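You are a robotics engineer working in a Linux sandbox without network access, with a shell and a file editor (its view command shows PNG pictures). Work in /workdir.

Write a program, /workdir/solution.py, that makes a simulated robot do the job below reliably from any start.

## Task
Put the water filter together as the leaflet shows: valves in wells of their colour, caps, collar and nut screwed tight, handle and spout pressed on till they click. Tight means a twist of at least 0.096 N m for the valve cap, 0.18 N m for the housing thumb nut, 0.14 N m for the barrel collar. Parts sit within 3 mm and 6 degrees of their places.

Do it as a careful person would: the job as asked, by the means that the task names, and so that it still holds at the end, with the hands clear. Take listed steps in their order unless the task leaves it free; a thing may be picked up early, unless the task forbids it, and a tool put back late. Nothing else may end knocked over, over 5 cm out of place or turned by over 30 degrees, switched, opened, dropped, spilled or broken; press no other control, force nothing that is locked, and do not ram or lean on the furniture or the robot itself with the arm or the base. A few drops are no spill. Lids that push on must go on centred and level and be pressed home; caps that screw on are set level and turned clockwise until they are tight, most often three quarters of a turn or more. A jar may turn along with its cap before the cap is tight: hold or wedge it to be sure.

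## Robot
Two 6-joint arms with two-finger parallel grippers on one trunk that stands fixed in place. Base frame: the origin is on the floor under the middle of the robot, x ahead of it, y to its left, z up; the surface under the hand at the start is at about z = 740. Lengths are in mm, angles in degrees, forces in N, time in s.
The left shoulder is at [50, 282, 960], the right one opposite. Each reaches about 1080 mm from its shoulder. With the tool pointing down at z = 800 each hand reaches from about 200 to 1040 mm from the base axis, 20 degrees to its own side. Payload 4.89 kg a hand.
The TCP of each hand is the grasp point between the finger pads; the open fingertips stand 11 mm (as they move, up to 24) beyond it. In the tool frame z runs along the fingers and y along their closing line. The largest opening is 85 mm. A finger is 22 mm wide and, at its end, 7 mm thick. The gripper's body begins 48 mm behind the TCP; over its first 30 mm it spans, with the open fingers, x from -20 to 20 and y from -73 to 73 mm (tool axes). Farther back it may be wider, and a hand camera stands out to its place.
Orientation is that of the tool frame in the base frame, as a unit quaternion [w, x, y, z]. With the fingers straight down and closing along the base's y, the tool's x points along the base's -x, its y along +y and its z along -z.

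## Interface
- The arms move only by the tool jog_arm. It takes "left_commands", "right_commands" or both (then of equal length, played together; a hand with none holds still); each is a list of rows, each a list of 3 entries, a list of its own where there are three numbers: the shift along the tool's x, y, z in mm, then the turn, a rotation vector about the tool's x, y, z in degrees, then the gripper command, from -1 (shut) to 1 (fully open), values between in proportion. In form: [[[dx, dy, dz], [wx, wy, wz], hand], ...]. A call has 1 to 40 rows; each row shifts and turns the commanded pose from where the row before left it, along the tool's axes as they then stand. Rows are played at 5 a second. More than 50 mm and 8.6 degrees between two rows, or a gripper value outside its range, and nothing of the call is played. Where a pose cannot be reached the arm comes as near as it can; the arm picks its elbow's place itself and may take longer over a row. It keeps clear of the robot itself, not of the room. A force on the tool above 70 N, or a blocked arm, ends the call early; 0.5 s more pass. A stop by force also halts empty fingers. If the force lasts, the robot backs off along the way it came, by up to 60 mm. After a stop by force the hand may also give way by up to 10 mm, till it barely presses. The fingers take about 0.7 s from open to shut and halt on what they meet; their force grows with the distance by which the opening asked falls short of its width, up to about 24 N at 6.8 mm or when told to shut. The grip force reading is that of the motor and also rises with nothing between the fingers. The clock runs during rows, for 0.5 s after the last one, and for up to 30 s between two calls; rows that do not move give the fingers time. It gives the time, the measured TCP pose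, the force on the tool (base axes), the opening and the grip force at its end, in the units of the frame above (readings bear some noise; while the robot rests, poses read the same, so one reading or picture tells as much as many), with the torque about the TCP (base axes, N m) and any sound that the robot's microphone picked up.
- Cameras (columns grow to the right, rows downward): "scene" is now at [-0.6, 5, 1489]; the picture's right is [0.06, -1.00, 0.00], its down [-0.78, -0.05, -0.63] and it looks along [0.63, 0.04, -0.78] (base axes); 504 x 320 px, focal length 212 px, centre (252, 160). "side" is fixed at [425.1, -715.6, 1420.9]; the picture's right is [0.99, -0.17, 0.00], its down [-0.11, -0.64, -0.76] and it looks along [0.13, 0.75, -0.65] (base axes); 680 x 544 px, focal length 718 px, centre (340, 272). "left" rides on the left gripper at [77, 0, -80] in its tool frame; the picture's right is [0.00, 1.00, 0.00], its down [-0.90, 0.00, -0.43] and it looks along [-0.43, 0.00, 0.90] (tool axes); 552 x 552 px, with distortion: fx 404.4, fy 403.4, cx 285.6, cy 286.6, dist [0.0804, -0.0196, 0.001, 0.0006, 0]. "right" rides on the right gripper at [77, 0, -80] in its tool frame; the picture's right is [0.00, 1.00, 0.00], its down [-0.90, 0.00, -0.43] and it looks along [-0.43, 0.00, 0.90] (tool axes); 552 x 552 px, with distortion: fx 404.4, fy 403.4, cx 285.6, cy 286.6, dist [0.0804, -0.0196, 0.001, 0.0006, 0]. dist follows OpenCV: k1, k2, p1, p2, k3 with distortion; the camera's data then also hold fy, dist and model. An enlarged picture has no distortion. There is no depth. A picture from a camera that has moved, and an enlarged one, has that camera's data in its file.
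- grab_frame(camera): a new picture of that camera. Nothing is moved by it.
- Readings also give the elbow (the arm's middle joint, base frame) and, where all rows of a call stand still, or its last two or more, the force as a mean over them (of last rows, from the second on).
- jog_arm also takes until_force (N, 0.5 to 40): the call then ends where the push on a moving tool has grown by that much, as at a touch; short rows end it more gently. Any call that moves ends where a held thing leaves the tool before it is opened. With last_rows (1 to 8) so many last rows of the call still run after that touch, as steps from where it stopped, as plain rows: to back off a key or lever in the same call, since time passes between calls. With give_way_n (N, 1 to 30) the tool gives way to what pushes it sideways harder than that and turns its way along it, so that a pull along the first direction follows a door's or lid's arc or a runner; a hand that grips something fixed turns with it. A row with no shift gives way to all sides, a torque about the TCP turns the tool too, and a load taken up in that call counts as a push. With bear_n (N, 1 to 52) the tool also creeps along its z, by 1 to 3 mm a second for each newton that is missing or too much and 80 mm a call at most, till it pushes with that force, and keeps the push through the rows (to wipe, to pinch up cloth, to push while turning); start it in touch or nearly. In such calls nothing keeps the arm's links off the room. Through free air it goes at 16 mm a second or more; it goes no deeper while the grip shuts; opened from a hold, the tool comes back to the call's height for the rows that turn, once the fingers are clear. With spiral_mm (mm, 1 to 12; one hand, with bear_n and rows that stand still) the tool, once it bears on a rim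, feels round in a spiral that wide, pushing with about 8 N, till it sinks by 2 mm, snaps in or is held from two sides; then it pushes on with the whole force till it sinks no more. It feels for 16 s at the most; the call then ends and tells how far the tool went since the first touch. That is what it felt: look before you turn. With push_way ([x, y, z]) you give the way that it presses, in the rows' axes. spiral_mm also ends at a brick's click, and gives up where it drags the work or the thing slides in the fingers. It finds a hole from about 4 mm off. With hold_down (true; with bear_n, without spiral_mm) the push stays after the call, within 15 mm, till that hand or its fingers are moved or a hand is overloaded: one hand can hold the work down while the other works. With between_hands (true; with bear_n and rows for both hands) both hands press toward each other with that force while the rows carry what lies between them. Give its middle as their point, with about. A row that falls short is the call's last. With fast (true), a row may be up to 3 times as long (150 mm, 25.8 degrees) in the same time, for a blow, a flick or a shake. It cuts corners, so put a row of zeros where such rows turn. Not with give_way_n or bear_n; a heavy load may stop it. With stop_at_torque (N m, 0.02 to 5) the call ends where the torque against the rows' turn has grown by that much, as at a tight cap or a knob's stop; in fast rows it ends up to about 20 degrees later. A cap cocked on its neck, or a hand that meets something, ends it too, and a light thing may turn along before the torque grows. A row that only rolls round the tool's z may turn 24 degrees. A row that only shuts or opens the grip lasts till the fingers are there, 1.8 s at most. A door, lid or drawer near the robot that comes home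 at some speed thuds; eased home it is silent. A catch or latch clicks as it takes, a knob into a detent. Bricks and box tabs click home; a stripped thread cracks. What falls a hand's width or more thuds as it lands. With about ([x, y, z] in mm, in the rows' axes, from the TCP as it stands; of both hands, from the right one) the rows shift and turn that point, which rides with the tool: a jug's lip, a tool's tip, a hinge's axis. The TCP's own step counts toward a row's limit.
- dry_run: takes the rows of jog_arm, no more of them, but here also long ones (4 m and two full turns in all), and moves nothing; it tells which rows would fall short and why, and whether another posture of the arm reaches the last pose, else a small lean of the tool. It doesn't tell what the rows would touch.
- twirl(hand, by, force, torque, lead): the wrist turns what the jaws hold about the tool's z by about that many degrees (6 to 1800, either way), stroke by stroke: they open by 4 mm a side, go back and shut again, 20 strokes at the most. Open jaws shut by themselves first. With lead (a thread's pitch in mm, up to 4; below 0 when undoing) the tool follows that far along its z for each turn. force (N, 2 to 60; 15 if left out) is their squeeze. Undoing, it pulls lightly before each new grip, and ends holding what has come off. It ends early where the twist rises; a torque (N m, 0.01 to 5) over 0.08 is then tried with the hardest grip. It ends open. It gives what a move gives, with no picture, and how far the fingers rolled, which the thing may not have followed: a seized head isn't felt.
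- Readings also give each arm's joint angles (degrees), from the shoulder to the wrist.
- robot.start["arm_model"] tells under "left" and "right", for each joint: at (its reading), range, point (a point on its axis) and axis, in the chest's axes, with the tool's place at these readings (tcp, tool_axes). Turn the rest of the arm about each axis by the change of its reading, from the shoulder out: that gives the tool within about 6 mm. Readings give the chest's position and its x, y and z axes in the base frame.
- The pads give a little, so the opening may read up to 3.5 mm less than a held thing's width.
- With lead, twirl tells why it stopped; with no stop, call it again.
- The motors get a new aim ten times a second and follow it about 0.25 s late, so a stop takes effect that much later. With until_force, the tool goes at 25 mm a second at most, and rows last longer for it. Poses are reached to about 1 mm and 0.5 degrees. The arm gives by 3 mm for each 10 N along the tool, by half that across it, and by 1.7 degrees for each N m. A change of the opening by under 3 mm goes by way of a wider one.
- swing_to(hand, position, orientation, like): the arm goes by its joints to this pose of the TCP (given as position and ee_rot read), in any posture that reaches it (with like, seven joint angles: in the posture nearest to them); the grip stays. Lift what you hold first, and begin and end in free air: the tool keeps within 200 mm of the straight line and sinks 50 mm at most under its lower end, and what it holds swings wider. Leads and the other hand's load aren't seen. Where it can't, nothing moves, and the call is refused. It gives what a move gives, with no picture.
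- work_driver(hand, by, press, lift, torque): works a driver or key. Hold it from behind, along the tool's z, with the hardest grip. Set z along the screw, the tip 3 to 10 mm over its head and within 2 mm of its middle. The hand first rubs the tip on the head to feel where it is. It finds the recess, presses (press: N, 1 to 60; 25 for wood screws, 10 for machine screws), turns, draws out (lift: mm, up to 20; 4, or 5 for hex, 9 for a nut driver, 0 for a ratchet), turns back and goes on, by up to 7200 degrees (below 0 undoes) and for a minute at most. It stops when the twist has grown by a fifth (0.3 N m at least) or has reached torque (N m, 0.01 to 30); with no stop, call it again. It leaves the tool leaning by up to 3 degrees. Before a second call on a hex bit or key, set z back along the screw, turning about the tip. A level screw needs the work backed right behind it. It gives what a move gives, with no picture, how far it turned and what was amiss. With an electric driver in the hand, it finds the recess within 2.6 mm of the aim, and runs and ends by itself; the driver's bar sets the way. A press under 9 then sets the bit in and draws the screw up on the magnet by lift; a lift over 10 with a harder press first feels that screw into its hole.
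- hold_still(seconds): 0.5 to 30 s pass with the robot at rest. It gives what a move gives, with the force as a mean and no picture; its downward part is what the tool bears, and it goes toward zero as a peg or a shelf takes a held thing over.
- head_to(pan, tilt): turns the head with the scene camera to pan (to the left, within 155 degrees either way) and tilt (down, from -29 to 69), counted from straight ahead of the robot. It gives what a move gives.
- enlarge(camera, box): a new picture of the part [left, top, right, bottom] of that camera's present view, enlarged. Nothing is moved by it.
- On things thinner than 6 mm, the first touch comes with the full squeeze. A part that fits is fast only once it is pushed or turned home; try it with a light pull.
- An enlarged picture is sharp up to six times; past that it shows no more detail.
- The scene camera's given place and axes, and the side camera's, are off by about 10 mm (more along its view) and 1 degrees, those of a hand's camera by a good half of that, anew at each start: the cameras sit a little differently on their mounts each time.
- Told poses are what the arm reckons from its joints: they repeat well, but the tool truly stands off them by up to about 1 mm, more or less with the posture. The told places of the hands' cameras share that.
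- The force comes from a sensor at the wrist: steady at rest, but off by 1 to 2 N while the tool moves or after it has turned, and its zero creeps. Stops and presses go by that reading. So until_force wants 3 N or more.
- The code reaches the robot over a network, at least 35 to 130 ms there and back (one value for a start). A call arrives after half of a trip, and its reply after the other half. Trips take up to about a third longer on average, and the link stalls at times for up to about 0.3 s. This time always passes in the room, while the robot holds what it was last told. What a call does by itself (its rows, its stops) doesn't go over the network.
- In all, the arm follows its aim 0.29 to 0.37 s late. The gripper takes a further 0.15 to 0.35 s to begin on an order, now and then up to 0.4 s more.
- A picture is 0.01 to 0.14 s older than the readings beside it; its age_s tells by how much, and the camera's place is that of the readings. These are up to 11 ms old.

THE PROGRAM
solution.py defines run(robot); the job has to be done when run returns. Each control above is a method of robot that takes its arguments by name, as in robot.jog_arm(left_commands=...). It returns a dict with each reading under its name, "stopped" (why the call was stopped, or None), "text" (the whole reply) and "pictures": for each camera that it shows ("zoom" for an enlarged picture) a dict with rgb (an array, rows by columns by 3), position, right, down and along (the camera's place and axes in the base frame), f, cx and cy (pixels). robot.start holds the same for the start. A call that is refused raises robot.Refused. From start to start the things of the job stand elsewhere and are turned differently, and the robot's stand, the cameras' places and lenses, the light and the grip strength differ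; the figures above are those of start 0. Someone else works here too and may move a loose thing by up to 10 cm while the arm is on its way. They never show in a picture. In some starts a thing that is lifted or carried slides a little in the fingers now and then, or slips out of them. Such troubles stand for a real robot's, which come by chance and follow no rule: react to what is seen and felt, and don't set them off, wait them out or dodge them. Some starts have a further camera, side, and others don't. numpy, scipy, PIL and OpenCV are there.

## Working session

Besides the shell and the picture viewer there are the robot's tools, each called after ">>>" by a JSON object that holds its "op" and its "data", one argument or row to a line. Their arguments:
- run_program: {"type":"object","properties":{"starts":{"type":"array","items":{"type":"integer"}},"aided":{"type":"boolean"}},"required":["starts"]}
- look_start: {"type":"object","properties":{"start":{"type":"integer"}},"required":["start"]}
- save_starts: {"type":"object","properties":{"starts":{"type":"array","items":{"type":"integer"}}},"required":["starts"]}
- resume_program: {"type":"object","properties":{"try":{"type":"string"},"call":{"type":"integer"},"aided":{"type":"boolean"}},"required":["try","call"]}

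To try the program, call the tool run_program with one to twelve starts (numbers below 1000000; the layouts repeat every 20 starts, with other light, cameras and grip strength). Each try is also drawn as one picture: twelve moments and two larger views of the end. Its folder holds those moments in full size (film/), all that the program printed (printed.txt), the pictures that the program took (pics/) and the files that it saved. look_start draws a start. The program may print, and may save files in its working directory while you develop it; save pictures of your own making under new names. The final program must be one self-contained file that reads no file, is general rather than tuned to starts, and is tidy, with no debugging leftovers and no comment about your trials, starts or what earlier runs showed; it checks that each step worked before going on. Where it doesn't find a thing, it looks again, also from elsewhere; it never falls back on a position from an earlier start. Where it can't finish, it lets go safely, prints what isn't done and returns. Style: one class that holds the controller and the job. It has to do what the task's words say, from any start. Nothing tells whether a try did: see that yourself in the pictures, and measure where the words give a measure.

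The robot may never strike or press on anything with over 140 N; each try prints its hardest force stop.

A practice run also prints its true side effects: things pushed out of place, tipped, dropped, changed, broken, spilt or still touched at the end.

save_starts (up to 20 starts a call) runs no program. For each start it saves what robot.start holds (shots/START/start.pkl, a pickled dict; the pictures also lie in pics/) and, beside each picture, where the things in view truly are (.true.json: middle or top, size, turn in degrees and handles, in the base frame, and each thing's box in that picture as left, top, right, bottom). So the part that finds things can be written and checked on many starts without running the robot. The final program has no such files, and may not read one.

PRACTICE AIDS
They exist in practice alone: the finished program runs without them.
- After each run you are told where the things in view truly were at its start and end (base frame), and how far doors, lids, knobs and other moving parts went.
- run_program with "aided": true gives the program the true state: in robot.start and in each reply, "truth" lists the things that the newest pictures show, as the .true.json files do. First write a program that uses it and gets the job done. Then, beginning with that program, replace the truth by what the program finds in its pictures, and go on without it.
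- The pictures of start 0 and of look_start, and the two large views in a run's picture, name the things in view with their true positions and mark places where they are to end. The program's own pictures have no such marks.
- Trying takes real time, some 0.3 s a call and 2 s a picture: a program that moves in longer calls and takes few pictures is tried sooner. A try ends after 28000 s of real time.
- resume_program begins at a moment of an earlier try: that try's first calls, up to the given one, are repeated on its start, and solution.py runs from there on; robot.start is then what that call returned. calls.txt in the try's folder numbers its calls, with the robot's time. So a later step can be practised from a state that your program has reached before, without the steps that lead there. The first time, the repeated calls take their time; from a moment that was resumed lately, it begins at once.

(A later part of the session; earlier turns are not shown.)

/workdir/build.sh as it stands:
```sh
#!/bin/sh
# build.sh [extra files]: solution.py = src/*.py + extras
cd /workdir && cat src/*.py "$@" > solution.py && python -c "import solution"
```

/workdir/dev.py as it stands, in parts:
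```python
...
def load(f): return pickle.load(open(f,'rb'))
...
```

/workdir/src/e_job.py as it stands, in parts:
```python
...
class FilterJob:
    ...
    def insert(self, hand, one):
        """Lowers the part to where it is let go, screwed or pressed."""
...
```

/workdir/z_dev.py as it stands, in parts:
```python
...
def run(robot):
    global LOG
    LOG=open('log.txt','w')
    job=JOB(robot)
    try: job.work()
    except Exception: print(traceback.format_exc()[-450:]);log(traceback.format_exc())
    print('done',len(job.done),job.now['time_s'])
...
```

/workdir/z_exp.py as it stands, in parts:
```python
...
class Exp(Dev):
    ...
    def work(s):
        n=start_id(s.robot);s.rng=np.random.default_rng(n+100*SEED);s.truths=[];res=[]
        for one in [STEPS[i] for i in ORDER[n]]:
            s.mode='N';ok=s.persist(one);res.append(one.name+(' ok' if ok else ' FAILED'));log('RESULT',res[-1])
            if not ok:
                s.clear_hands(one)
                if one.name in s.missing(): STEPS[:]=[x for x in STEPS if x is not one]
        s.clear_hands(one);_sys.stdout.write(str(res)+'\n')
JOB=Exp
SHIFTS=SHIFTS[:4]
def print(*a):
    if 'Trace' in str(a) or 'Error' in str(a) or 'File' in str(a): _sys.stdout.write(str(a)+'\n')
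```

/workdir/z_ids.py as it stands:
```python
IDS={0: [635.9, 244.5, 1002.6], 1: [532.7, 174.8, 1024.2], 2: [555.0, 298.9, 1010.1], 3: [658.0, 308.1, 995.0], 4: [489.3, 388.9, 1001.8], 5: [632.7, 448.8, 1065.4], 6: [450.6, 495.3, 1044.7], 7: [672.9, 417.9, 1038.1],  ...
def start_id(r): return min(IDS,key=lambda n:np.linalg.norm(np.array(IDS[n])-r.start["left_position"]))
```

>>> {"op": "run_program", "data": {
  "starts": [0,1,2,3,4,5,6,7],
  "aided": true
}}

```text
start 0: the program crashed; ended at 0 s after 0 calls; force stops 0; side effects: none; picture: runs/016_start0/film.png
truly, at the start (base frame, mm): filter base middle [616.0, -50.0, 801.0], turned -89.0 degrees; red valve middle [523.0, 103.0, 751.0], turned -133.0 degrees; blue valve middle [749.0, -7.0, 751.0], turned -108.0 degrees; seal middle [507.0, -141.0, 760.0], turned -123.0 degrees; seal middle [469.0, -200.0, 760.0], turned -123.0 degrees; carbon core middle [743.0, -52.0, 775.0], turned 64.0 degrees; ceramic element middle [713.0, -148.0, 775.0], turned -143.0 degrees; filter housing middle [466.0, -294.0, 782.0], turned -79.0 degrees; piston middle [701.0, 170.0, 806.0], turned -65.0 degrees; valve cap middle [457.0, 319.0, 753.0], turned -60.0 degrees; valve cap middle [518.0, 15.0, 753.0], turned 80.0 degrees; housing thumb nut middle [602.0, -247.0, 747.0], turned -63.0 degrees; barrel collar middle [569.0, 232.0, 748.0], turned -54.0 degrees; pump handle middle [426.0, 93.0, 756.0], turned -54.0 degrees; spout middle [636.0, -321.0, 771.0], turned -77.0 degrees; piston stand middle [701.0, 170.0, 752.0], turned -65.0 degrees
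truly, at the end (base frame, mm): filter base middle [616.0, -50.0, 801.0], turned -89.0 degrees; red valve middle [523.0, 103.0, 751.0], turned -133.0 degrees; blue valve middle [749.0, -7.0, 751.0], turned -108.0 degrees; seal middle [507.0, -141.0, 760.0], turned -123.0 degrees; seal middle [469.0, -200.0, 760.0], turned -123.0 degrees; carbon core middle [743.0, -52.0, 775.0], turned 64.0 degrees; ceramic element middle [713.0, -148.0, 775.0], turned -143.0 degrees; filter housing middle [466.0, -294.0, 782.0], turned -79.0 degrees; piston middle [701.0, 170.0, 806.0], turned -65.0 degrees; valve cap middle [457.0, 319.0, 753.0], turned -60.0 degrees; valve cap middle [518.0, 15.0, 753.0], turned 80.0 degrees; housing thumb nut middle [602.0, -247.0, 747.0], turned -63.0 degrees; barrel collar middle [569.0, 232.0, 748.0], turned -54.0 degrees; pump handle middle [426.0, 93.0, 756.0], turned -54.0 degrees; spout middle [636.0, -321.0, 771.0], turned -77.0 degrees; piston stand middle [701.0, 170.0, 752.0], turned -65.0 degrees
('ILED\'));log(\'RESULT\',res[-1])\n                  ~~~~~~~~~^^^^^\n  File "solution.py", line 1586, in persist\n    s.one=one;log(\'=====\',one.name,one.site);r=super().persist(one);s.save(f\'state{s.c}.pkl\');return r\n              ~~~^^^^^^^^^^^^^^^^^^^^^^^^^^^\n  File "solution.py", line 1541, in log\n    def log(*a): print(*a,file=LOG,flush=True)\n                 ~~~~~^^^^^^^^^^^^^^^^^^^^^^^^\nTypeError: print() got an unexpected keyword argument \'file\'\n',)
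Traceback (most recent call last):
  File "solution.py", line 1594, in run
    try: job.work()
         ~~~~~~~~^^
  File "solution.py", line 1633, in work
    s.mode='N';ok=s.persist(one);res.append(one.name+(' ok' if ok else ' FAILED'));log('RESULT',res[-1])
                  ~~~~~~~~~^^^^^
  File "solution.py", line 1586, in persist
    s.one=one;log('=====',one.name,one.site);r=super().persist(one);s.save(f'state{s.c}.pkl');return r
              ~~~^^^^^^^^^^^^^^^^^^^^^^^^^^^
  File "solution.py", line 1541, in log
    def log(*a): print(*a,file=LOG,flush=True)
                 ~~~~~^^^^^^^^^^^^^^^^^^^^^^^^
TypeError: print() got an unexpected keyword argument 'file'

During handling of the above exception, another exception occurred:

Traceback (most recent call last):
  File "solution.py", line 1595, in run
    except Exception: print(traceback.format_exc()[-450:]);log(traceback.format_exc())
                                                           ~~~^^^^^^^^^^^^^^^^^^^^^^^^
  File "solution.py", line 1541, in log
    def log(*a): print(*a,file=LOG,flush=True)
                 ~~~~~^^^^^^^^^^^^^^^^^^^^^^^^
TypeError: print() got an unexpected keyword argument 'file'

start 1: the program crashed; ended at 0 s after 0 calls; force stops 0; side effects: none; picture: runs/016_start1/film.png
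truly, at the start (base frame, mm): filter base middle [514.0, -76.0, 801.0], turned 81.0 degrees; red valve middle [646.0, 231.0, 751.0], turned 40.0 degrees; blue valve middle [424.0, -47.0, 751.0], turned -117.0 degrees; seal middle [368.0, -149.0, 760.0], turned -74.0 degrees; seal middle [388.0, -217.0, 760.0], turned -74.0 degrees; carbon core middle [322.0, -295.0, 775.0], turned 98.0 degrees; ceramic element middle [433.0, -298.0, 775.0], turned -92.0 degrees; filter housing middle [611.0, -312.0, 782.0], turned 149.0 degrees; piston middle [577.0, 242.0, 806.0], turned -107.0 degrees; valve cap middle [390.0, 233.0, 753.0], turned 167.0 degrees; valve cap middle [383.0, 299.0, 753.0], turned 67.0 degrees; housing thumb nut middle [376.0, -318.0, 747.0], turned 4.0 degrees; barrel collar middle [536.0, 379.0, 748.0], turned 119.0 degrees; pump handle middle [377.0, 108.0, 756.0], turned 38.0 degrees; spout middle [523.0, 160.0, 771.0], turned 31.0 degrees; piston stand middle [577.0, 242.0, 752.0], turned -107.0 degrees
truly, at the end (base frame, mm): filter base middle [514.0, -76.0, 801.0], turned 81.0 degrees; red valve middle [646.0, 231.0, 751.0], turned 40.0 degrees; blue valve middle [424.0, -47.0, 751.0], turned -117.0 degrees; seal middle [368.0, -149.0, 760.0], turned -74.0 degrees; seal middle [388.0, -217.0, 760.0], turned -74.0 degrees; carbon core middle [322.0, -295.0, 775.0], turned 98.0 degrees; ceramic element middle [433.0, -298.0, 775.0], turned -92.0 degrees; filter housing middle [611.0, -312.0, 782.0], turned 149.0 degrees; piston middle [577.0, 242.0, 806.0], turned -107.0 degrees; valve cap middle [390.0, 233.0, 753.0], turned 167.0 degrees; valve cap middle [383.0, 299.0, 753.0], turned 67.0 degrees; housing thumb nut middle [376.0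, -318.0, 747.0], turned 4.0 degrees; barrel collar middle [536.0, 379.0, 748.0], turned 119.0 degrees; pump handle middle [377.0, 108.0, 756.0], turned 38.0 degrees; spout middle [523.0, 160.0, 771.0], turned 31.0 degrees; piston stand middle [577.0, 242.0, 752.0], turned -107.0 degrees
('ILED\'));log(\'RESULT\',res[-1])\n                  ~~~~~~~~~^^^^^\n  File "solution.py", line 1586, in persist\n    s.one=one;log(\'=====\',one.name,one.site);r=super().persist(one);s.save(f\'state{s.c}.pkl\');return r\n              ~~~^^^^^^^^^^^^^^^^^^^^^^^^^^^\n  File "solution.py", line 1541, in log\n    def log(*a): print(*a,file=LOG,flush=True)\n                 ~~~~~^^^^^^^^^^^^^^^^^^^^^^^^\nTypeError: print() got an unexpected keyword argument \'file\'\n',)
Traceback (most recent call last):
  File "solution.py", line 1594, in run
    try: job.work()
         ~~~~~~~~^^
  File "solution.py", line 1633, in work
    s.mode='N';ok=s.persist(one);res.append(one.name+(' ok' if ok else ' FAILED'));log('RESULT',res[-1])
                  ~~~~~~~~~^^^^^
  File "solution.py", line 1586, in persist
    s.one=one;log('=====',one.name,one.site);r=super().persist(one);s.save(f'state{s.c}.pkl');return r
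              ~~~^^^^^^^^^^^^^^^^^^^^^^^^^^^
  File "solution.py", line 1541, in log
    def log(*a): print(*a,file=LOG,flush=True)
                 ~~~~~^^^^^^^^^^^^^^^^^^^^^^^^
TypeError: print() got an unexpected keyword argument 'file'

During handling of the above exception, another exception occurred:

Traceback (most recent call last):
  File "solution.py", line 1595, in run
    except Exception: print(traceback.format_exc()[-450:]);log(traceback.format_exc())
                                                           ~~~^^^^^^^^^^^^^^^^^^^^^^^^
  File "solution.py", line 1541, in log
    def log(*a): print(*a,file=LOG,flush=True)
                 ~~~~~^^^^^^^^^^^^^^^^^^^^^^^^
TypeError: print() got an unexpected keyword argument 'file'

start 2: the program crashed; ended at 0 s after 0 calls; force stops 0; side effects: none; picture: runs/016_start2/film.png
truly, at the start (base frame, mm): filter base middle [604.0, -5.0, 801.0], turned -92.0 degrees; red valve middle [395.0, 415.0, 751.0], turned 118.0 degrees; blue valve middle [434.0, 261.0, 751.0], turned -3.0 degrees; seal middle [397.0, -51.0, 760.0], turned -70.0 degrees; seal middle [421.0, -117.0, 760.0], turned -70.0 degrees; carbon core middle [515.0, -259.0, 775.0], turned -14.0 degrees; ceramic element middle [508.0, -170.0, 775.0], turned -157.0 degrees; filter housing middle [380.0, -347.0, 782.0], turned -158.0 degrees; piston middle [702.0, 172.0, 806.0], turned -76.0 degrees; valve cap middle [490.0, 203.0, 753.0], turned 0.0 degrees; valve cap middle [596.0, 184.0, 753.0], turned 3.0 degrees; housing thumb nut middle [427.0, -207.0, 747.0], turned -172.0 degrees; barrel collar middle [415.0, 319.0, 748.0], turned 162.0 degrees; pump handle middle [639.0, 261.0, 756.0], turned 128.0 degrees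; spout middle [417.0, -271.0, 771.0], turned 41.0 degrees; piston stand middle [702.0, 172.0, 752.0], turned -76.0 degrees
truly, at the end (base frame, mm): filter base middle [604.0, -5.0, 801.0], turned -92.0 degrees; red valve middle [395.0, 415.0, 751.0], turned 118.0 degrees; blue valve middle [434.0, 261.0, 751.0], turned -3.0 degrees; seal middle [397.0, -51.0, 760.0], turned -70.0 degrees; seal middle [421.0, -117.0, 760.0], turned -70.0 degrees; carbon core middle [515.0, -259.0, 775.0], turned -14.0 degrees; ceramic element middle [508.0, -170.0, 775.0], turned -157.0 degrees; filter housing middle [380.0, -347.0, 782.0], turned -158.0 degrees; piston middle [702.0, 172.0, 806.0], turned -76.0 degrees; valve cap middle [490.0, 203.0, 753.0], turned 0.0 degrees; valve cap middle [596.0, 184.0, 753.0], turned 3.0 degrees; housing thumb nut middle [427.0, -207.0, 747.0], turned -172.0 degrees; barrel collar middle [415.0, 319.0, 748.0], turned 162.0 degrees; pump handle middle [639.0, 261.0, 756.0], turned 128.0 degrees; spout middle [417.0, -271.0, 771.0], turned 41.0 degrees; piston stand middle [702.0, 172.0, 752.0], turned -76.0 degrees
('ILED\'));log(\'RESULT\',res[-1])\n                  ~~~~~~~~~^^^^^\n  File "solution.py", line 1586, in persist\n    s.one=one;log(\'=====\',one.name,one.site);r=super().persist(one);s.save(f\'state{s.c}.pkl\');return r\n              ~~~^^^^^^^^^^^^^^^^^^^^^^^^^^^\n  File "solution.py", line 1541, in log\n    def log(*a): print(*a,file=LOG,flush=True)\n                 ~~~~~^^^^^^^^^^^^^^^^^^^^^^^^\nTypeError: print() got an unexpected keyword argument \'file\'\n',)
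Traceback (most recent call last):
  File "solution.py", line 1594, in run
    try: job.work()
         ~~~~~~~~^^
  File "solution.py", line 1633, in work
    s.mode='N';ok=s.persist(one);res.append(one.name+(' ok' if ok else ' FAILED'));log('RESULT',res[-1])
                  ~~~~~~~~~^^^^^
  File "solution.py", line 1586, in persist
    s.one=one;log('=====',one.name,one.site);r=super().persist(one);s.save(f'state{s.c}.pkl');return r
              ~~~^^^^^^^^^^^^^^^^^^^^^^^^^^^
  File "solution.py", line 1541, in log
    def log(*a): print(*a,file=LOG,flush=True)
                 ~~~~~^^^^^^^^^^^^^^^^^^^^^^^^
TypeError: print() got an unexpected keyword argument 'file'

During handling of the above exception, another exception occurred:

Traceback (most recent call last):
  File "solution.py", line 1595, in run
    except Exception: print(traceback.format_exc()[-450:]);log(traceback.format_exc())
                                                           ~~~^^^^^^^^^^^^^^^^^^^^^^^^
  File "solution.py", line 1541, in log
    def log(*a): print(*a,file=LOG,flush=True)
                 ~~~~~^^^^^^^^^^^^^^^^^^^^^^^^
TypeError: print() got an unexpected keyword argument 'file'

start 3: the program crashed; ended at 0 s after 0 calls; force stops 0; side effects: none; picture: runs/016_start3/film.png
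truly, at the start (base frame, mm): filter base middle [646.0, -6.0, 801.0], turned 76.0 degrees; red valve middle [825.0, -47.0, 751.0], turned 91.0 degrees; blue valve middle [650.0, 179.0, 751.0], turned 78.0 degrees; seal middle [522.0, -89.0, 760.0], turned -90.0 degrees; seal middle [522.0, -159.0, 760.0], turned -90.0 degrees; carbon core middle [476.0, -234.0, 775.0], turned 107.0 degrees; ceramic element middle [615.0, -347.0, 775.0], turned -77.0 degrees; filter housing middle [797.0, -291.0, 782.0], turned 26.0 degrees; piston middle [783.0, 205.0, 806.0], turned -78.0 degrees; valve cap middle [680.0, 327.0, 753.0], turned 75.0 degrees; valve cap middle [875.0, 338.0, 753.0], turned 156.0 degrees; housing thumb nut middle [764.0, -125.0, 747.0], turned 26.0 degrees; barrel collar middle [503.0, 80.0, 748.0], turned 78.0 degrees; pump handle middle [499.0, 316.0, 756.0], turned -34.0 degrees; spout middle [512.0, 201.0, 771.0], turned 170.0 degrees; seal rest middle [522.0, -124.0, 753.0], turned -90.0 degrees
truly, at the end (base frame, mm): filter base middle [646.0, -6.0, 801.0], turned 76.0 degrees; red valve middle [825.0, -47.0, 751.0], turned 91.0 degrees; blue valve middle [650.0, 179.0, 751.0], turned 78.0 degrees; seal middle [522.0, -89.0, 760.0], turned -90.0 degrees; seal middle [522.0, -159.0, 760.0], turned -90.0 degrees; carbon core middle [476.0, -234.0, 775.0], turned 107.0 degrees; ceramic element middle [615.0, -347.0, 775.0], turned -77.0 degrees; filter housing middle [797.0, -291.0, 782.0], turned 26.0 degrees; piston middle [783.0, 205.0, 806.0], turned -78.0 degrees; valve cap middle [680.0, 327.0, 753.0], turned 75.0 degrees; valve cap middle [875.0, 338.0, 753.0], turned 156.0 degrees; housing thumb nut middle [764.0, -125.0, 747.0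], turned 26.0 degrees; barrel collar middle [503.0, 80.0, 748.0], turned 78.0 degrees; pump handle middle [499.0, 316.0, 756.0], turned -34.0 degrees; spout middle [512.0, 201.0, 771.0], turned 170.0 degrees; seal rest middle [522.0, -124.0, 753.0], turned -90.0 degrees
('ILED\'));log(\'RESULT\',res[-1])\n                  ~~~~~~~~~^^^^^\n  File "solution.py", line 1586, in persist\n    s.one=one;log(\'=====\',one.name,one.site);r=super().persist(one);s.save(f\'state{s.c}.pkl\');return r\n              ~~~^^^^^^^^^^^^^^^^^^^^^^^^^^^\n  File "solution.py", line 1541, in log\n    def log(*a): print(*a,file=LOG,flush=True)\n                 ~~~~~^^^^^^^^^^^^^^^^^^^^^^^^\nTypeError: print() got an unexpected keyword argument \'file\'\n',)
Traceback (most recent call last):
  File "solution.py", line 1594, in run
    try: job.work()
         ~~~~~~~~^^
  File "solution.py", line 1633, in work
    s.mode='N';ok=s.persist(one);res.append(one.name+(' ok' if ok else ' FAILED'));log('RESULT',res[-1])
                  ~~~~~~~~~^^^^^
  File "solution.py", line 1586, in persist
    s.one=one;log('=====',one.name,one.site);r=super().persist(one);s.save(f'state{s.c}.pkl');return r
              ~~~^^^^^^^^^^^^^^^^^^^^^^^^^^^
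  File "solution.py", line 1541, in log
    def log(*a): print(*a,file=LOG,flush=True)
                 ~~~~~^^^^^^^^^^^^^^^^^^^^^^^^
TypeError: print() got an unexpected keyword argument 'file'

During handling of the above exception, another exception occurred:

Traceback (most recent call last):
  File "solution.py", line 1595, in run
    except Exception: print(traceback.format_exc()[-450:]);log(traceback.format_exc())
                                                           ~~~^^^^^^^^^^^^^^^^^^^^^^^^
  File "solution.py", line 1541, in log
    def log(*a): print(*a,file=LOG,flush=True)
                 ~~~~~^^^^^^^^^^^^^^^^^^^^^^^^
TypeError: print() got an unexpected keyword argument 'file'

start 4: the program crashed; ended at 0 s after 0 calls; force stops 0; side effects: none; picture: runs/016_start4/film.png
truly, at the start (base frame, mm): filter base middle [590.0, 94.0, 801.0], turned -83.0 degrees; red valve middle [325.0, 111.0, 751.0], turned 133.0 degrees; blue valve middle [431.0, 73.0, 751.0], turned 38.0 degrees; seal middle [384.0, -37.0, 760.0], turned -94.0 degrees; seal middle [379.0, -107.0, 760.0], turned -94.0 degrees; carbon core middle [560.0, -123.0, 775.0], turned -114.0 degrees; ceramic element middle [632.0, -154.0, 775.0], turned -144.0 degrees; filter housing middle [460.0, -140.0, 782.0], turned -90.0 degrees; piston middle [606.0, 348.0, 806.0], turned -126.0 degrees; valve cap middle [385.0, 259.0, 753.0], turned -139.0 degrees; valve cap middle [324.0, 172.0, 753.0], turned 40.0 degrees; housing thumb nut middle [497.0, 93.0, 747.0], turned 70.0 degrees; barrel collar middle [402.0, 418.0, 748.0], turned 92.0 degrees; pump handle middle [504.0, 475.0, 756.0], turned 30.0 degrees; spout middle [387.0, -234.0, 771.0], turned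 49.0 degrees; piston stand middle [606.0, 348.0, 752.0], turned -126.0 degrees
truly, at the end (base frame, mm): filter base middle [590.0, 94.0, 801.0], turned -83.0 degrees; red valve middle [325.0, 111.0, 751.0], turned 133.0 degrees; blue valve middle [431.0, 73.0, 751.0], turned 38.0 degrees; seal middle [384.0, -37.0, 760.0], turned -94.0 degrees; seal middle [379.0, -107.0, 760.0], turned -94.0 degrees; carbon core middle [560.0, -123.0, 775.0], turned -114.0 degrees; ceramic element middle [632.0, -154.0, 775.0], turned -144.0 degrees; filter housing middle [460.0, -140.0, 782.0], turned -90.0 degrees; piston middle [606.0, 348.0, 806.0], turned -126.0 degrees; valve cap middle [385.0, 259.0, 753.0], turned -139.0 degrees; valve cap middle [324.0, 172.0, 753.0], turned 40.0 degrees; housing thumb nut middle [497.0, 93.0, 747.0], turned 70.0 degrees; barrel collar middle [402.0, 418.0, 748.0], turned 92.0 degrees; pump handle middle [504.0, 475.0, 756.0], turned 30.0 degrees; spout middle [387.0, -234.0, 771.0], turned 49.0 degrees; piston stand middle [606.0, 348.0, 752.0], turned -126.0 degrees
('ILED\'));log(\'RESULT\',res[-1])\n                  ~~~~~~~~~^^^^^\n  File "solution.py", line 1586, in persist\n    s.one=one;log(\'=====\',one.name,one.site);r=super().persist(one);s.save(f\'state{s.c}.pkl\');return r\n              ~~~^^^^^^^^^^^^^^^^^^^^^^^^^^^\n  File "solution.py", line 1541, in log\n    def log(*a): print(*a,file=LOG,flush=True)\n                 ~~~~~^^^^^^^^^^^^^^^^^^^^^^^^\nTypeError: print() got an unexpected keyword argument \'file\'\n',)
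Traceback (most recent call last):
  File "solution.py", line 1594, in run
    try: job.work()
         ~~~~~~~~^^
  File "solution.py", line 1633, in work
    s.mode='N';ok=s.persist(one);res.append(one.name+(' ok' if ok else ' FAILED'));log('RESULT',res[-1])
                  ~~~~~~~~~^^^^^
  File "solution.py", line 1586, in persist
    s.one=one;log('=====',one.name,one.site);r=super().persist(one);s.save(f'state{s.c}.pkl');return r
              ~~~^^^^^^^^^^^^^^^^^^^^^^^^^^^
  File "solution.py", line 1541, in log
    def log(*a): print(*a,file=LOG,flush=True)
                 ~~~~~^^^^^^^^^^^^^^^^^^^^^^^^
TypeError: print() got an unexpected keyword argument 'file'

During handling of the above exception, another exception occurred:

Traceback (most recent call last):
  File "solution.py", line 1595, in run
    except Exception: print(traceback.format_exc()[-450:]);log(traceback.format_exc())
                                                           ~~~^^^^^^^^^^^^^^^^^^^^^^^^
  File "solution.py", line 1541, in log
    def log(*a): print(*a,file=LOG,flush=True)
                 ~~~~~^^^^^^^^^^^^^^^^^^^^^^^^
TypeError: print() got an unexpected keyword argument 'file'

start 5: the program crashed; ended at 0 s after 0 calls; force stops 0; side effects: none; picture: runs/016_start5/film.png
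truly, at the start (base frame, mm): filter base middle [444.0, 46.0, 801.0], turned -87.0 degrees; red valve middle [357.0, -200.0, 751.0], turned 3.0 degrees; blue valve middle [244.0, -2.0, 751.0], turned 39.0 degrees; seal middle [319.0, -28.0, 760.0], turned -90.0 degrees; seal middle [319.0, -98.0, 760.0], turned -90.0 degrees; carbon core middle [597.0, 66.0, 775.0], turned -124.0 degrees; ceramic element middle [568.0, -265.0, 775.0], turned -2.0 degrees; filter housing middle [543.0, 149.0, 782.0], turned 145.0 degrees; piston middle [524.0, 323.0, 806.0], turned -60.0 degrees; valve cap middle [606.0, 249.0, 753.0], turned -124.0 degrees; valve cap middle [272.0, 164.0, 753.0], turned 107.0 degrees; housing thumb nut middle [348.0, 189.0, 747.0], turned -72.0 degrees; barrel collar middle [423.0, 489.0, 748.0], turned -106.0 degrees; pump handle middle [313.0, 266.0, 756.0], turned 156.0 degrees; spout middle [413.0, 272.0, 771.0], turned 151.0 degrees; leaflet middle [769.0, -1.0, 873.0], turned -90.0 degrees
truly, at the end (base frame, mm): filter base middle [444.0, 46.0, 801.0], turned -87.0 degrees; red valve middle [357.0, -200.0, 751.0], turned 3.0 degrees; blue valve middle [244.0, -2.0, 751.0], turned 39.0 degrees; seal middle [319.0, -28.0, 760.0], turned -90.0 degrees; seal middle [319.0, -98.0, 760.0], turned -90.0 degrees; carbon core middle [597.0, 66.0, 775.0], turned -124.0 degrees; ceramic element middle [568.0, -265.0, 775.0], turned -2.0 degrees; filter housing middle [543.0, 149.0, 782.0], turned 145.0 degrees; piston middle [524.0, 323.0, 806.0], turned -60.0 degrees; valve cap middle [606.0, 249.0, 753.0], turned -124.0 degrees; valve cap middle [272.0, 164.0, 753.0], turned 107.0 degrees; housing thumb nut middle [348.0, 189.0, 747.0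], turned -72.0 degrees; barrel collar middle [423.0, 489.0, 748.0], turned -106.0 degrees; pump handle middle [313.0, 266.0, 756.0], turned 156.0 degrees; spout middle [413.0, 272.0, 771.0], turned 151.0 degrees; leaflet middle [769.0, -1.0, 873.0], turned -90.0 degrees
('ILED\'));log(\'RESULT\',res[-1])\n                  ~~~~~~~~~^^^^^\n  File "solution.py", line 1586, in persist\n    s.one=one;log(\'=====\',one.name,one.site);r=super().persist(one);s.save(f\'state{s.c}.pkl\');return r\n              ~~~^^^^^^^^^^^^^^^^^^^^^^^^^^^\n  File "solution.py", line 1541, in log\n    def log(*a): print(*a,file=LOG,flush=True)\n                 ~~~~~^^^^^^^^^^^^^^^^^^^^^^^^\nTypeError: print() got an unexpected keyword argument \'file\'\n',)
Traceback (most recent call last):
  File "solution.py", line 1594, in run
    try: job.work()
         ~~~~~~~~^^
  File "solution.py", line 1633, in work
    s.mode='N';ok=s.persist(one);res.append(one.name+(' ok' if ok else ' FAILED'));log('RESULT',res[-1])
                  ~~~~~~~~~^^^^^
  File "solution.py", line 1586, in persist
    s.one=one;log('=====',one.name,one.site);r=super().persist(one);s.save(f'state{s.c}.pkl');return r
              ~~~^^^^^^^^^^^^^^^^^^^^^^^^^^^
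  File "solution.py", line 1541, in log
    def log(*a): print(*a,file=LOG,flush=True)
                 ~~~~~^^^^^^^^^^^^^^^^^^^^^^^^
TypeError: print() got an unexpected keyword argument 'file'

During handling of the above exception, another exception occurred:

Traceback (most recent call last):
  File "solution.py", line 1595, in run
    except Exception: print(traceback.format_exc()[-450:]);log(traceback.format_exc())
                                                           ~~~^^^^^^^^^^^^^^^^^^^^^^^^
  File "solution.py", line 1541, in log
    def log(*a): print(*a,file=LOG,flush=True)
                 ~~~~~^^^^^^^^^^^^^^^^^^^^^^^^
TypeError: print() got an unexpected keyword argument 'file'

start 6: the program crashed; ended at 0 s after 0 calls; force stops 0; side effects: none; picture: runs/016_start6/film.png
truly, at the start (base frame, mm): filter base middle [591.0, 81.0, 801.0], turned -65.0 degrees; red valve middle [370.0, 243.0, 751.0], turned 79.0 degrees; blue valve middle [366.0, 188.0, 751.0], turned -17.0 degrees; seal middle [439.0, 3.0, 760.0], turned -90.0 degrees; seal middle [440.0, -67.0, 760.0], turned -90.0 degrees; carbon core middle [419.0, 161.0, 775.0], turned -21.0 degrees; ceramic element middle [358.0, 54.0, 775.0], turned -11.0 degrees; filter housing middle [527.0, -303.0, 782.0], turned 96.0 degrees; piston middle [568.0, 308.0, 806.0], turned -59.0 degrees; valve cap middle [630.0, 389.0, 753.0], turned -86.0 degrees; valve cap middle [568.0, 431.0, 753.0], turned 74.0 degrees; housing thumb nut middle [374.0, -185.0, 747.0], turned 89.0 degrees; barrel collar middle [481.0, 477.0, 748.0], turned 41.0 degrees; pump handle middle [608.0, 528.0, 756.0], turned -178.0 degrees; spout middle [349.0, -66.0, 771.0], turned -22.0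 degrees; seal rest middle [439.0, -32.0, 753.0], turned -90.0 degrees
truly, at the end (base frame, mm): filter base middle [591.0, 81.0, 801.0], turned -65.0 degrees; red valve middle [370.0, 243.0, 751.0], turned 79.0 degrees; blue valve middle [366.0, 188.0, 751.0], turned -17.0 degrees; seal middle [439.0, 3.0, 760.0], turned -90.0 degrees; seal middle [440.0, -67.0, 760.0], turned -90.0 degrees; carbon core middle [419.0, 161.0, 775.0], turned -21.0 degrees; ceramic element middle [358.0, 54.0, 775.0], turned -11.0 degrees; filter housing middle [527.0, -303.0, 782.0], turned 96.0 degrees; piston middle [568.0, 308.0, 806.0], turned -59.0 degrees; valve cap middle [630.0, 389.0, 753.0], turned -86.0 degrees; valve cap middle [568.0, 431.0, 753.0], turned 74.0 degrees; housing thumb nut middle [374.0, -185.0, 747.0], turned 89.0 degrees; barrel collar middle [481.0, 477.0, 748.0], turned 41.0 degrees; pump handle middle [608.0, 528.0, 756.0], turned -178.0 degrees; spout middle [349.0, -66.0, 771.0], turned -22.0 degrees; seal rest middle [439.0, -32.0, 753.0], turned -90.0 degrees
('ILED\'));log(\'RESULT\',res[-1])\n                  ~~~~~~~~~^^^^^\n  File "solution.py", line 1586, in persist\n    s.one=one;log(\'=====\',one.name,one.site);r=super().persist(one);s.save(f\'state{s.c}.pkl\');return r\n              ~~~^^^^^^^^^^^^^^^^^^^^^^^^^^^\n  File "solution.py", line 1541, in log\n    def log(*a): print(*a,file=LOG,flush=True)\n                 ~~~~~^^^^^^^^^^^^^^^^^^^^^^^^\nTypeError: print() got an unexpected keyword argument \'file\'\n',)
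Traceback (most recent call last):
  File "solution.py", line 1594, in run
    try: job.work()
         ~~~~~~~~^^
  File "solution.py", line 1633, in work
    s.mode='N';ok=s.persist(one);res.append(one.name+(' ok' if ok else ' FAILED'));log('RESULT',res[-1])
                  ~~~~~~~~~^^^^^
  File "solution.py", line 1586, in persist
    s.one=one;log('=====',one.name,one.site);r=super().persist(one);s.save(f'state{s.c}.pkl');return r
              ~~~^^^^^^^^^^^^^^^^^^^^^^^^^^^
  File "solution.py", line 1541, in log
    def log(*a): print(*a,file=LOG,flush=True)
                 ~~~~~^^^^^^^^^^^^^^^^^^^^^^^^
TypeError: print() got an unexpected keyword argument 'file'

During handling of the above exception, another exception occurred:

Traceback (most recent call last):
  File "solution.py", line 1595, in run
    except Exception: print(traceback.format_exc()[-450:]);log(traceback.format_exc())
                                                           ~~~^^^^^^^^^^^^^^^^^^^^^^^^
  File "solution.py", line 1541, in log
    def log(*a): print(*a,file=LOG,flush=True)
                 ~~~~~^^^^^^^^^^^^^^^^^^^^^^^^
TypeError: print() got an unexpected keyword argument 'file'

start 7: the program crashed; ended at 0 s after 0 calls; force stops 0; side effects: none; picture: runs/016_start7/film.png
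truly, at the start (base frame, mm): filter base middle [431.0, 70.0, 801.0], turned -91.0 degrees; red valve middle [257.0, 105.0, 751.0], turned 161.0 degrees; blue valve middle [467.0, 352.0, 751.0], turned -151.0 degrees; seal middle [329.0, -46.0, 760.0], turned -85.0 degrees; seal middle [336.0, -115.0, 760.0], turned -85.0 degrees; carbon core middle [503.0, 195.0, 775.0], turned -23.0 degrees; ceramic element middle [498.0, -166.0, 775.0], turned 161.0 degrees; filter housing middle [578.0, -2.0, 782.0], turned 13.0 degrees; piston middle [505.0, 275.0, 806.0], turned -96.0 degrees; valve cap middle [364.0, 382.0, 753.0], turned -10.0 degrees; valve cap middle [408.0, 269.0, 753.0], turned -110.0 degrees; housing thumb nut middle [250.0, -182.0, 747.0], turned -68.0 degrees; barrel collar middle [315.0, 296.0, 748.0], turned -81.0 degrees; pump handle middle [605.0, 310.0, 756.0], turned 98.0 degrees; spout middle [328.0, 139.0, 771.0], turned 110.0 degrees; leaflet middle [728.0, 2.0, 873.0], turned -89.0 degrees
truly, at the end (base frame, mm): filter base middle [431.0, 70.0, 801.0], turned -91.0 degrees; red valve middle [257.0, 105.0, 751.0], turned 161.0 degrees; blue valve middle [467.0, 352.0, 751.0], turned -151.0 degrees; seal middle [329.0, -46.0, 760.0], turned -85.0 degrees; seal middle [336.0, -115.0, 760.0], turned -85.0 degrees; carbon core middle [503.0, 195.0, 775.0], turned -23.0 degrees; ceramic element middle [498.0, -166.0, 775.0], turned 161.0 degrees; filter housing middle [578.0, -2.0, 782.0], turned 13.0 degrees; piston middle [505.0, 275.0, 806.0], turned -96.0 degrees; valve cap middle [364.0, 382.0, 753.0], turned -10.0 degrees; valve cap middle [408.0, 269.0, 753.0], turned -110.0 degrees; housing thumb nut middle [250.0, -182.0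, 747.0], turned -68.0 degrees; barrel collar middle [315.0, 296.0, 748.0], turned -81.0 degrees; pump handle middle [605.0, 310.0, 756.0], turned 98.0 degrees; spout middle [328.0, 139.0, 771.0], turned 110.0 degrees; leaflet middle [728.0, 2.0, 873.0], turned -89.0 degrees
('ILED\'));log(\'RESULT\',res[-1])\n                  ~~~~~~~~~^^^^^\n  File "solution.py", line 1586, in persist\n    s.one=one;log(\'=====\',one.name,one.site);r=super().persist(one);s.save(f\'state{s.c}.pkl\');return r\n              ~~~^^^^^^^^^^^^^^^^^^^^^^^^^^^\n  File "solution.py", line 1541, in log\n    def log(*a): print(*a,file=LOG,flush=True)\n                 ~~~~~^^^^^^^^^^^^^^^^^^^^^^^^\nTypeError: print() got an unexpected keyword argument \'file\'\n',)
Traceback (most recent call last):
  File "solution.py", line 1594, in run
    try: job.work()
         ~~~~~~~~^^
  File "solution.py", line 1633, in work
    s.mode='N';ok=s.persist(one);res.append(one.name+(' ok' if ok else ' FAILED'));log('RESULT',res[-1])
                  ~~~~~~~~~^^^^^
  File "solution.py", line 1586, in persist
    s.one=one;log('=====',one.name,one.site);r=super().persist(one);s.save(f'state{s.c}.pkl');return r
              ~~~^^^^^^^^^^^^^^^^^^^^^^^^^^^
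  File "solution.py", line 1541, in log
    def log(*a): print(*a,file=LOG,flush=True)
                 ~~~~~^^^^^^^^^^^^^^^^^^^^^^^^
TypeError: print() got an unexpected keyword argument 'file'

During handling of the above exception, another exception occurred:

Traceback (most recent call last):
  File "solution.py", line 1595, in run
    except Exception: print(traceback.format_exc()[-450:]);log(traceback.format_exc())
                                                           ~~~^^^^^^^^^^^^^^^^^^^^^^^^
  File "solution.py", line 1541, in log
    def log(*a): print(*a,file=LOG,flush=True)
                 ~~~~~^^^^^^^^^^^^^^^^^^^^^^^^
TypeError: print() got an unexpected keyword argument 'file'
```

```bash
cd /workdir && rm -rf runs/016_* && python - <<'E'
s=open('z_exp.py').read()
s=s[:s.index('def print(*a):')]
s=s.replace("n=start_id(s.robot);","out=_sys.stdout;_sys.stdout=open('prints.txt','w');n=start_id(s.robot);").replace("_sys.stdout.write(str(res)+'\\n')","out.write(str(res)+'\\n');out.flush()")
open('z_exp.py','w').write(s)
open('smoke.py','w').write('''import pickle,os,sys
sys.path.insert(0,'/workdir');import solution
class R:
    start=pickle.load(open('/workdir/shots/0/start.pkl','rb'))
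    class Refused(Exception): pass
    def jog_arm(s,**k): sys.__stdout__.write('reached first move\\n');sys.__stdout__.flush();os._exit(0)
os.makedirs('/tmp/smoke',exist_ok=True);os.chdir('/tmp/smoke');solution.run(R());print(open('log.txt').read()[-500:],file=sys.__stdout__)
''')
E
sed -i 's/python -c "import solution"/python smoke.py/' build.sh; ./build.sh z_dev.py z_ids.py z_exp.py
```

```text
reached first move
```

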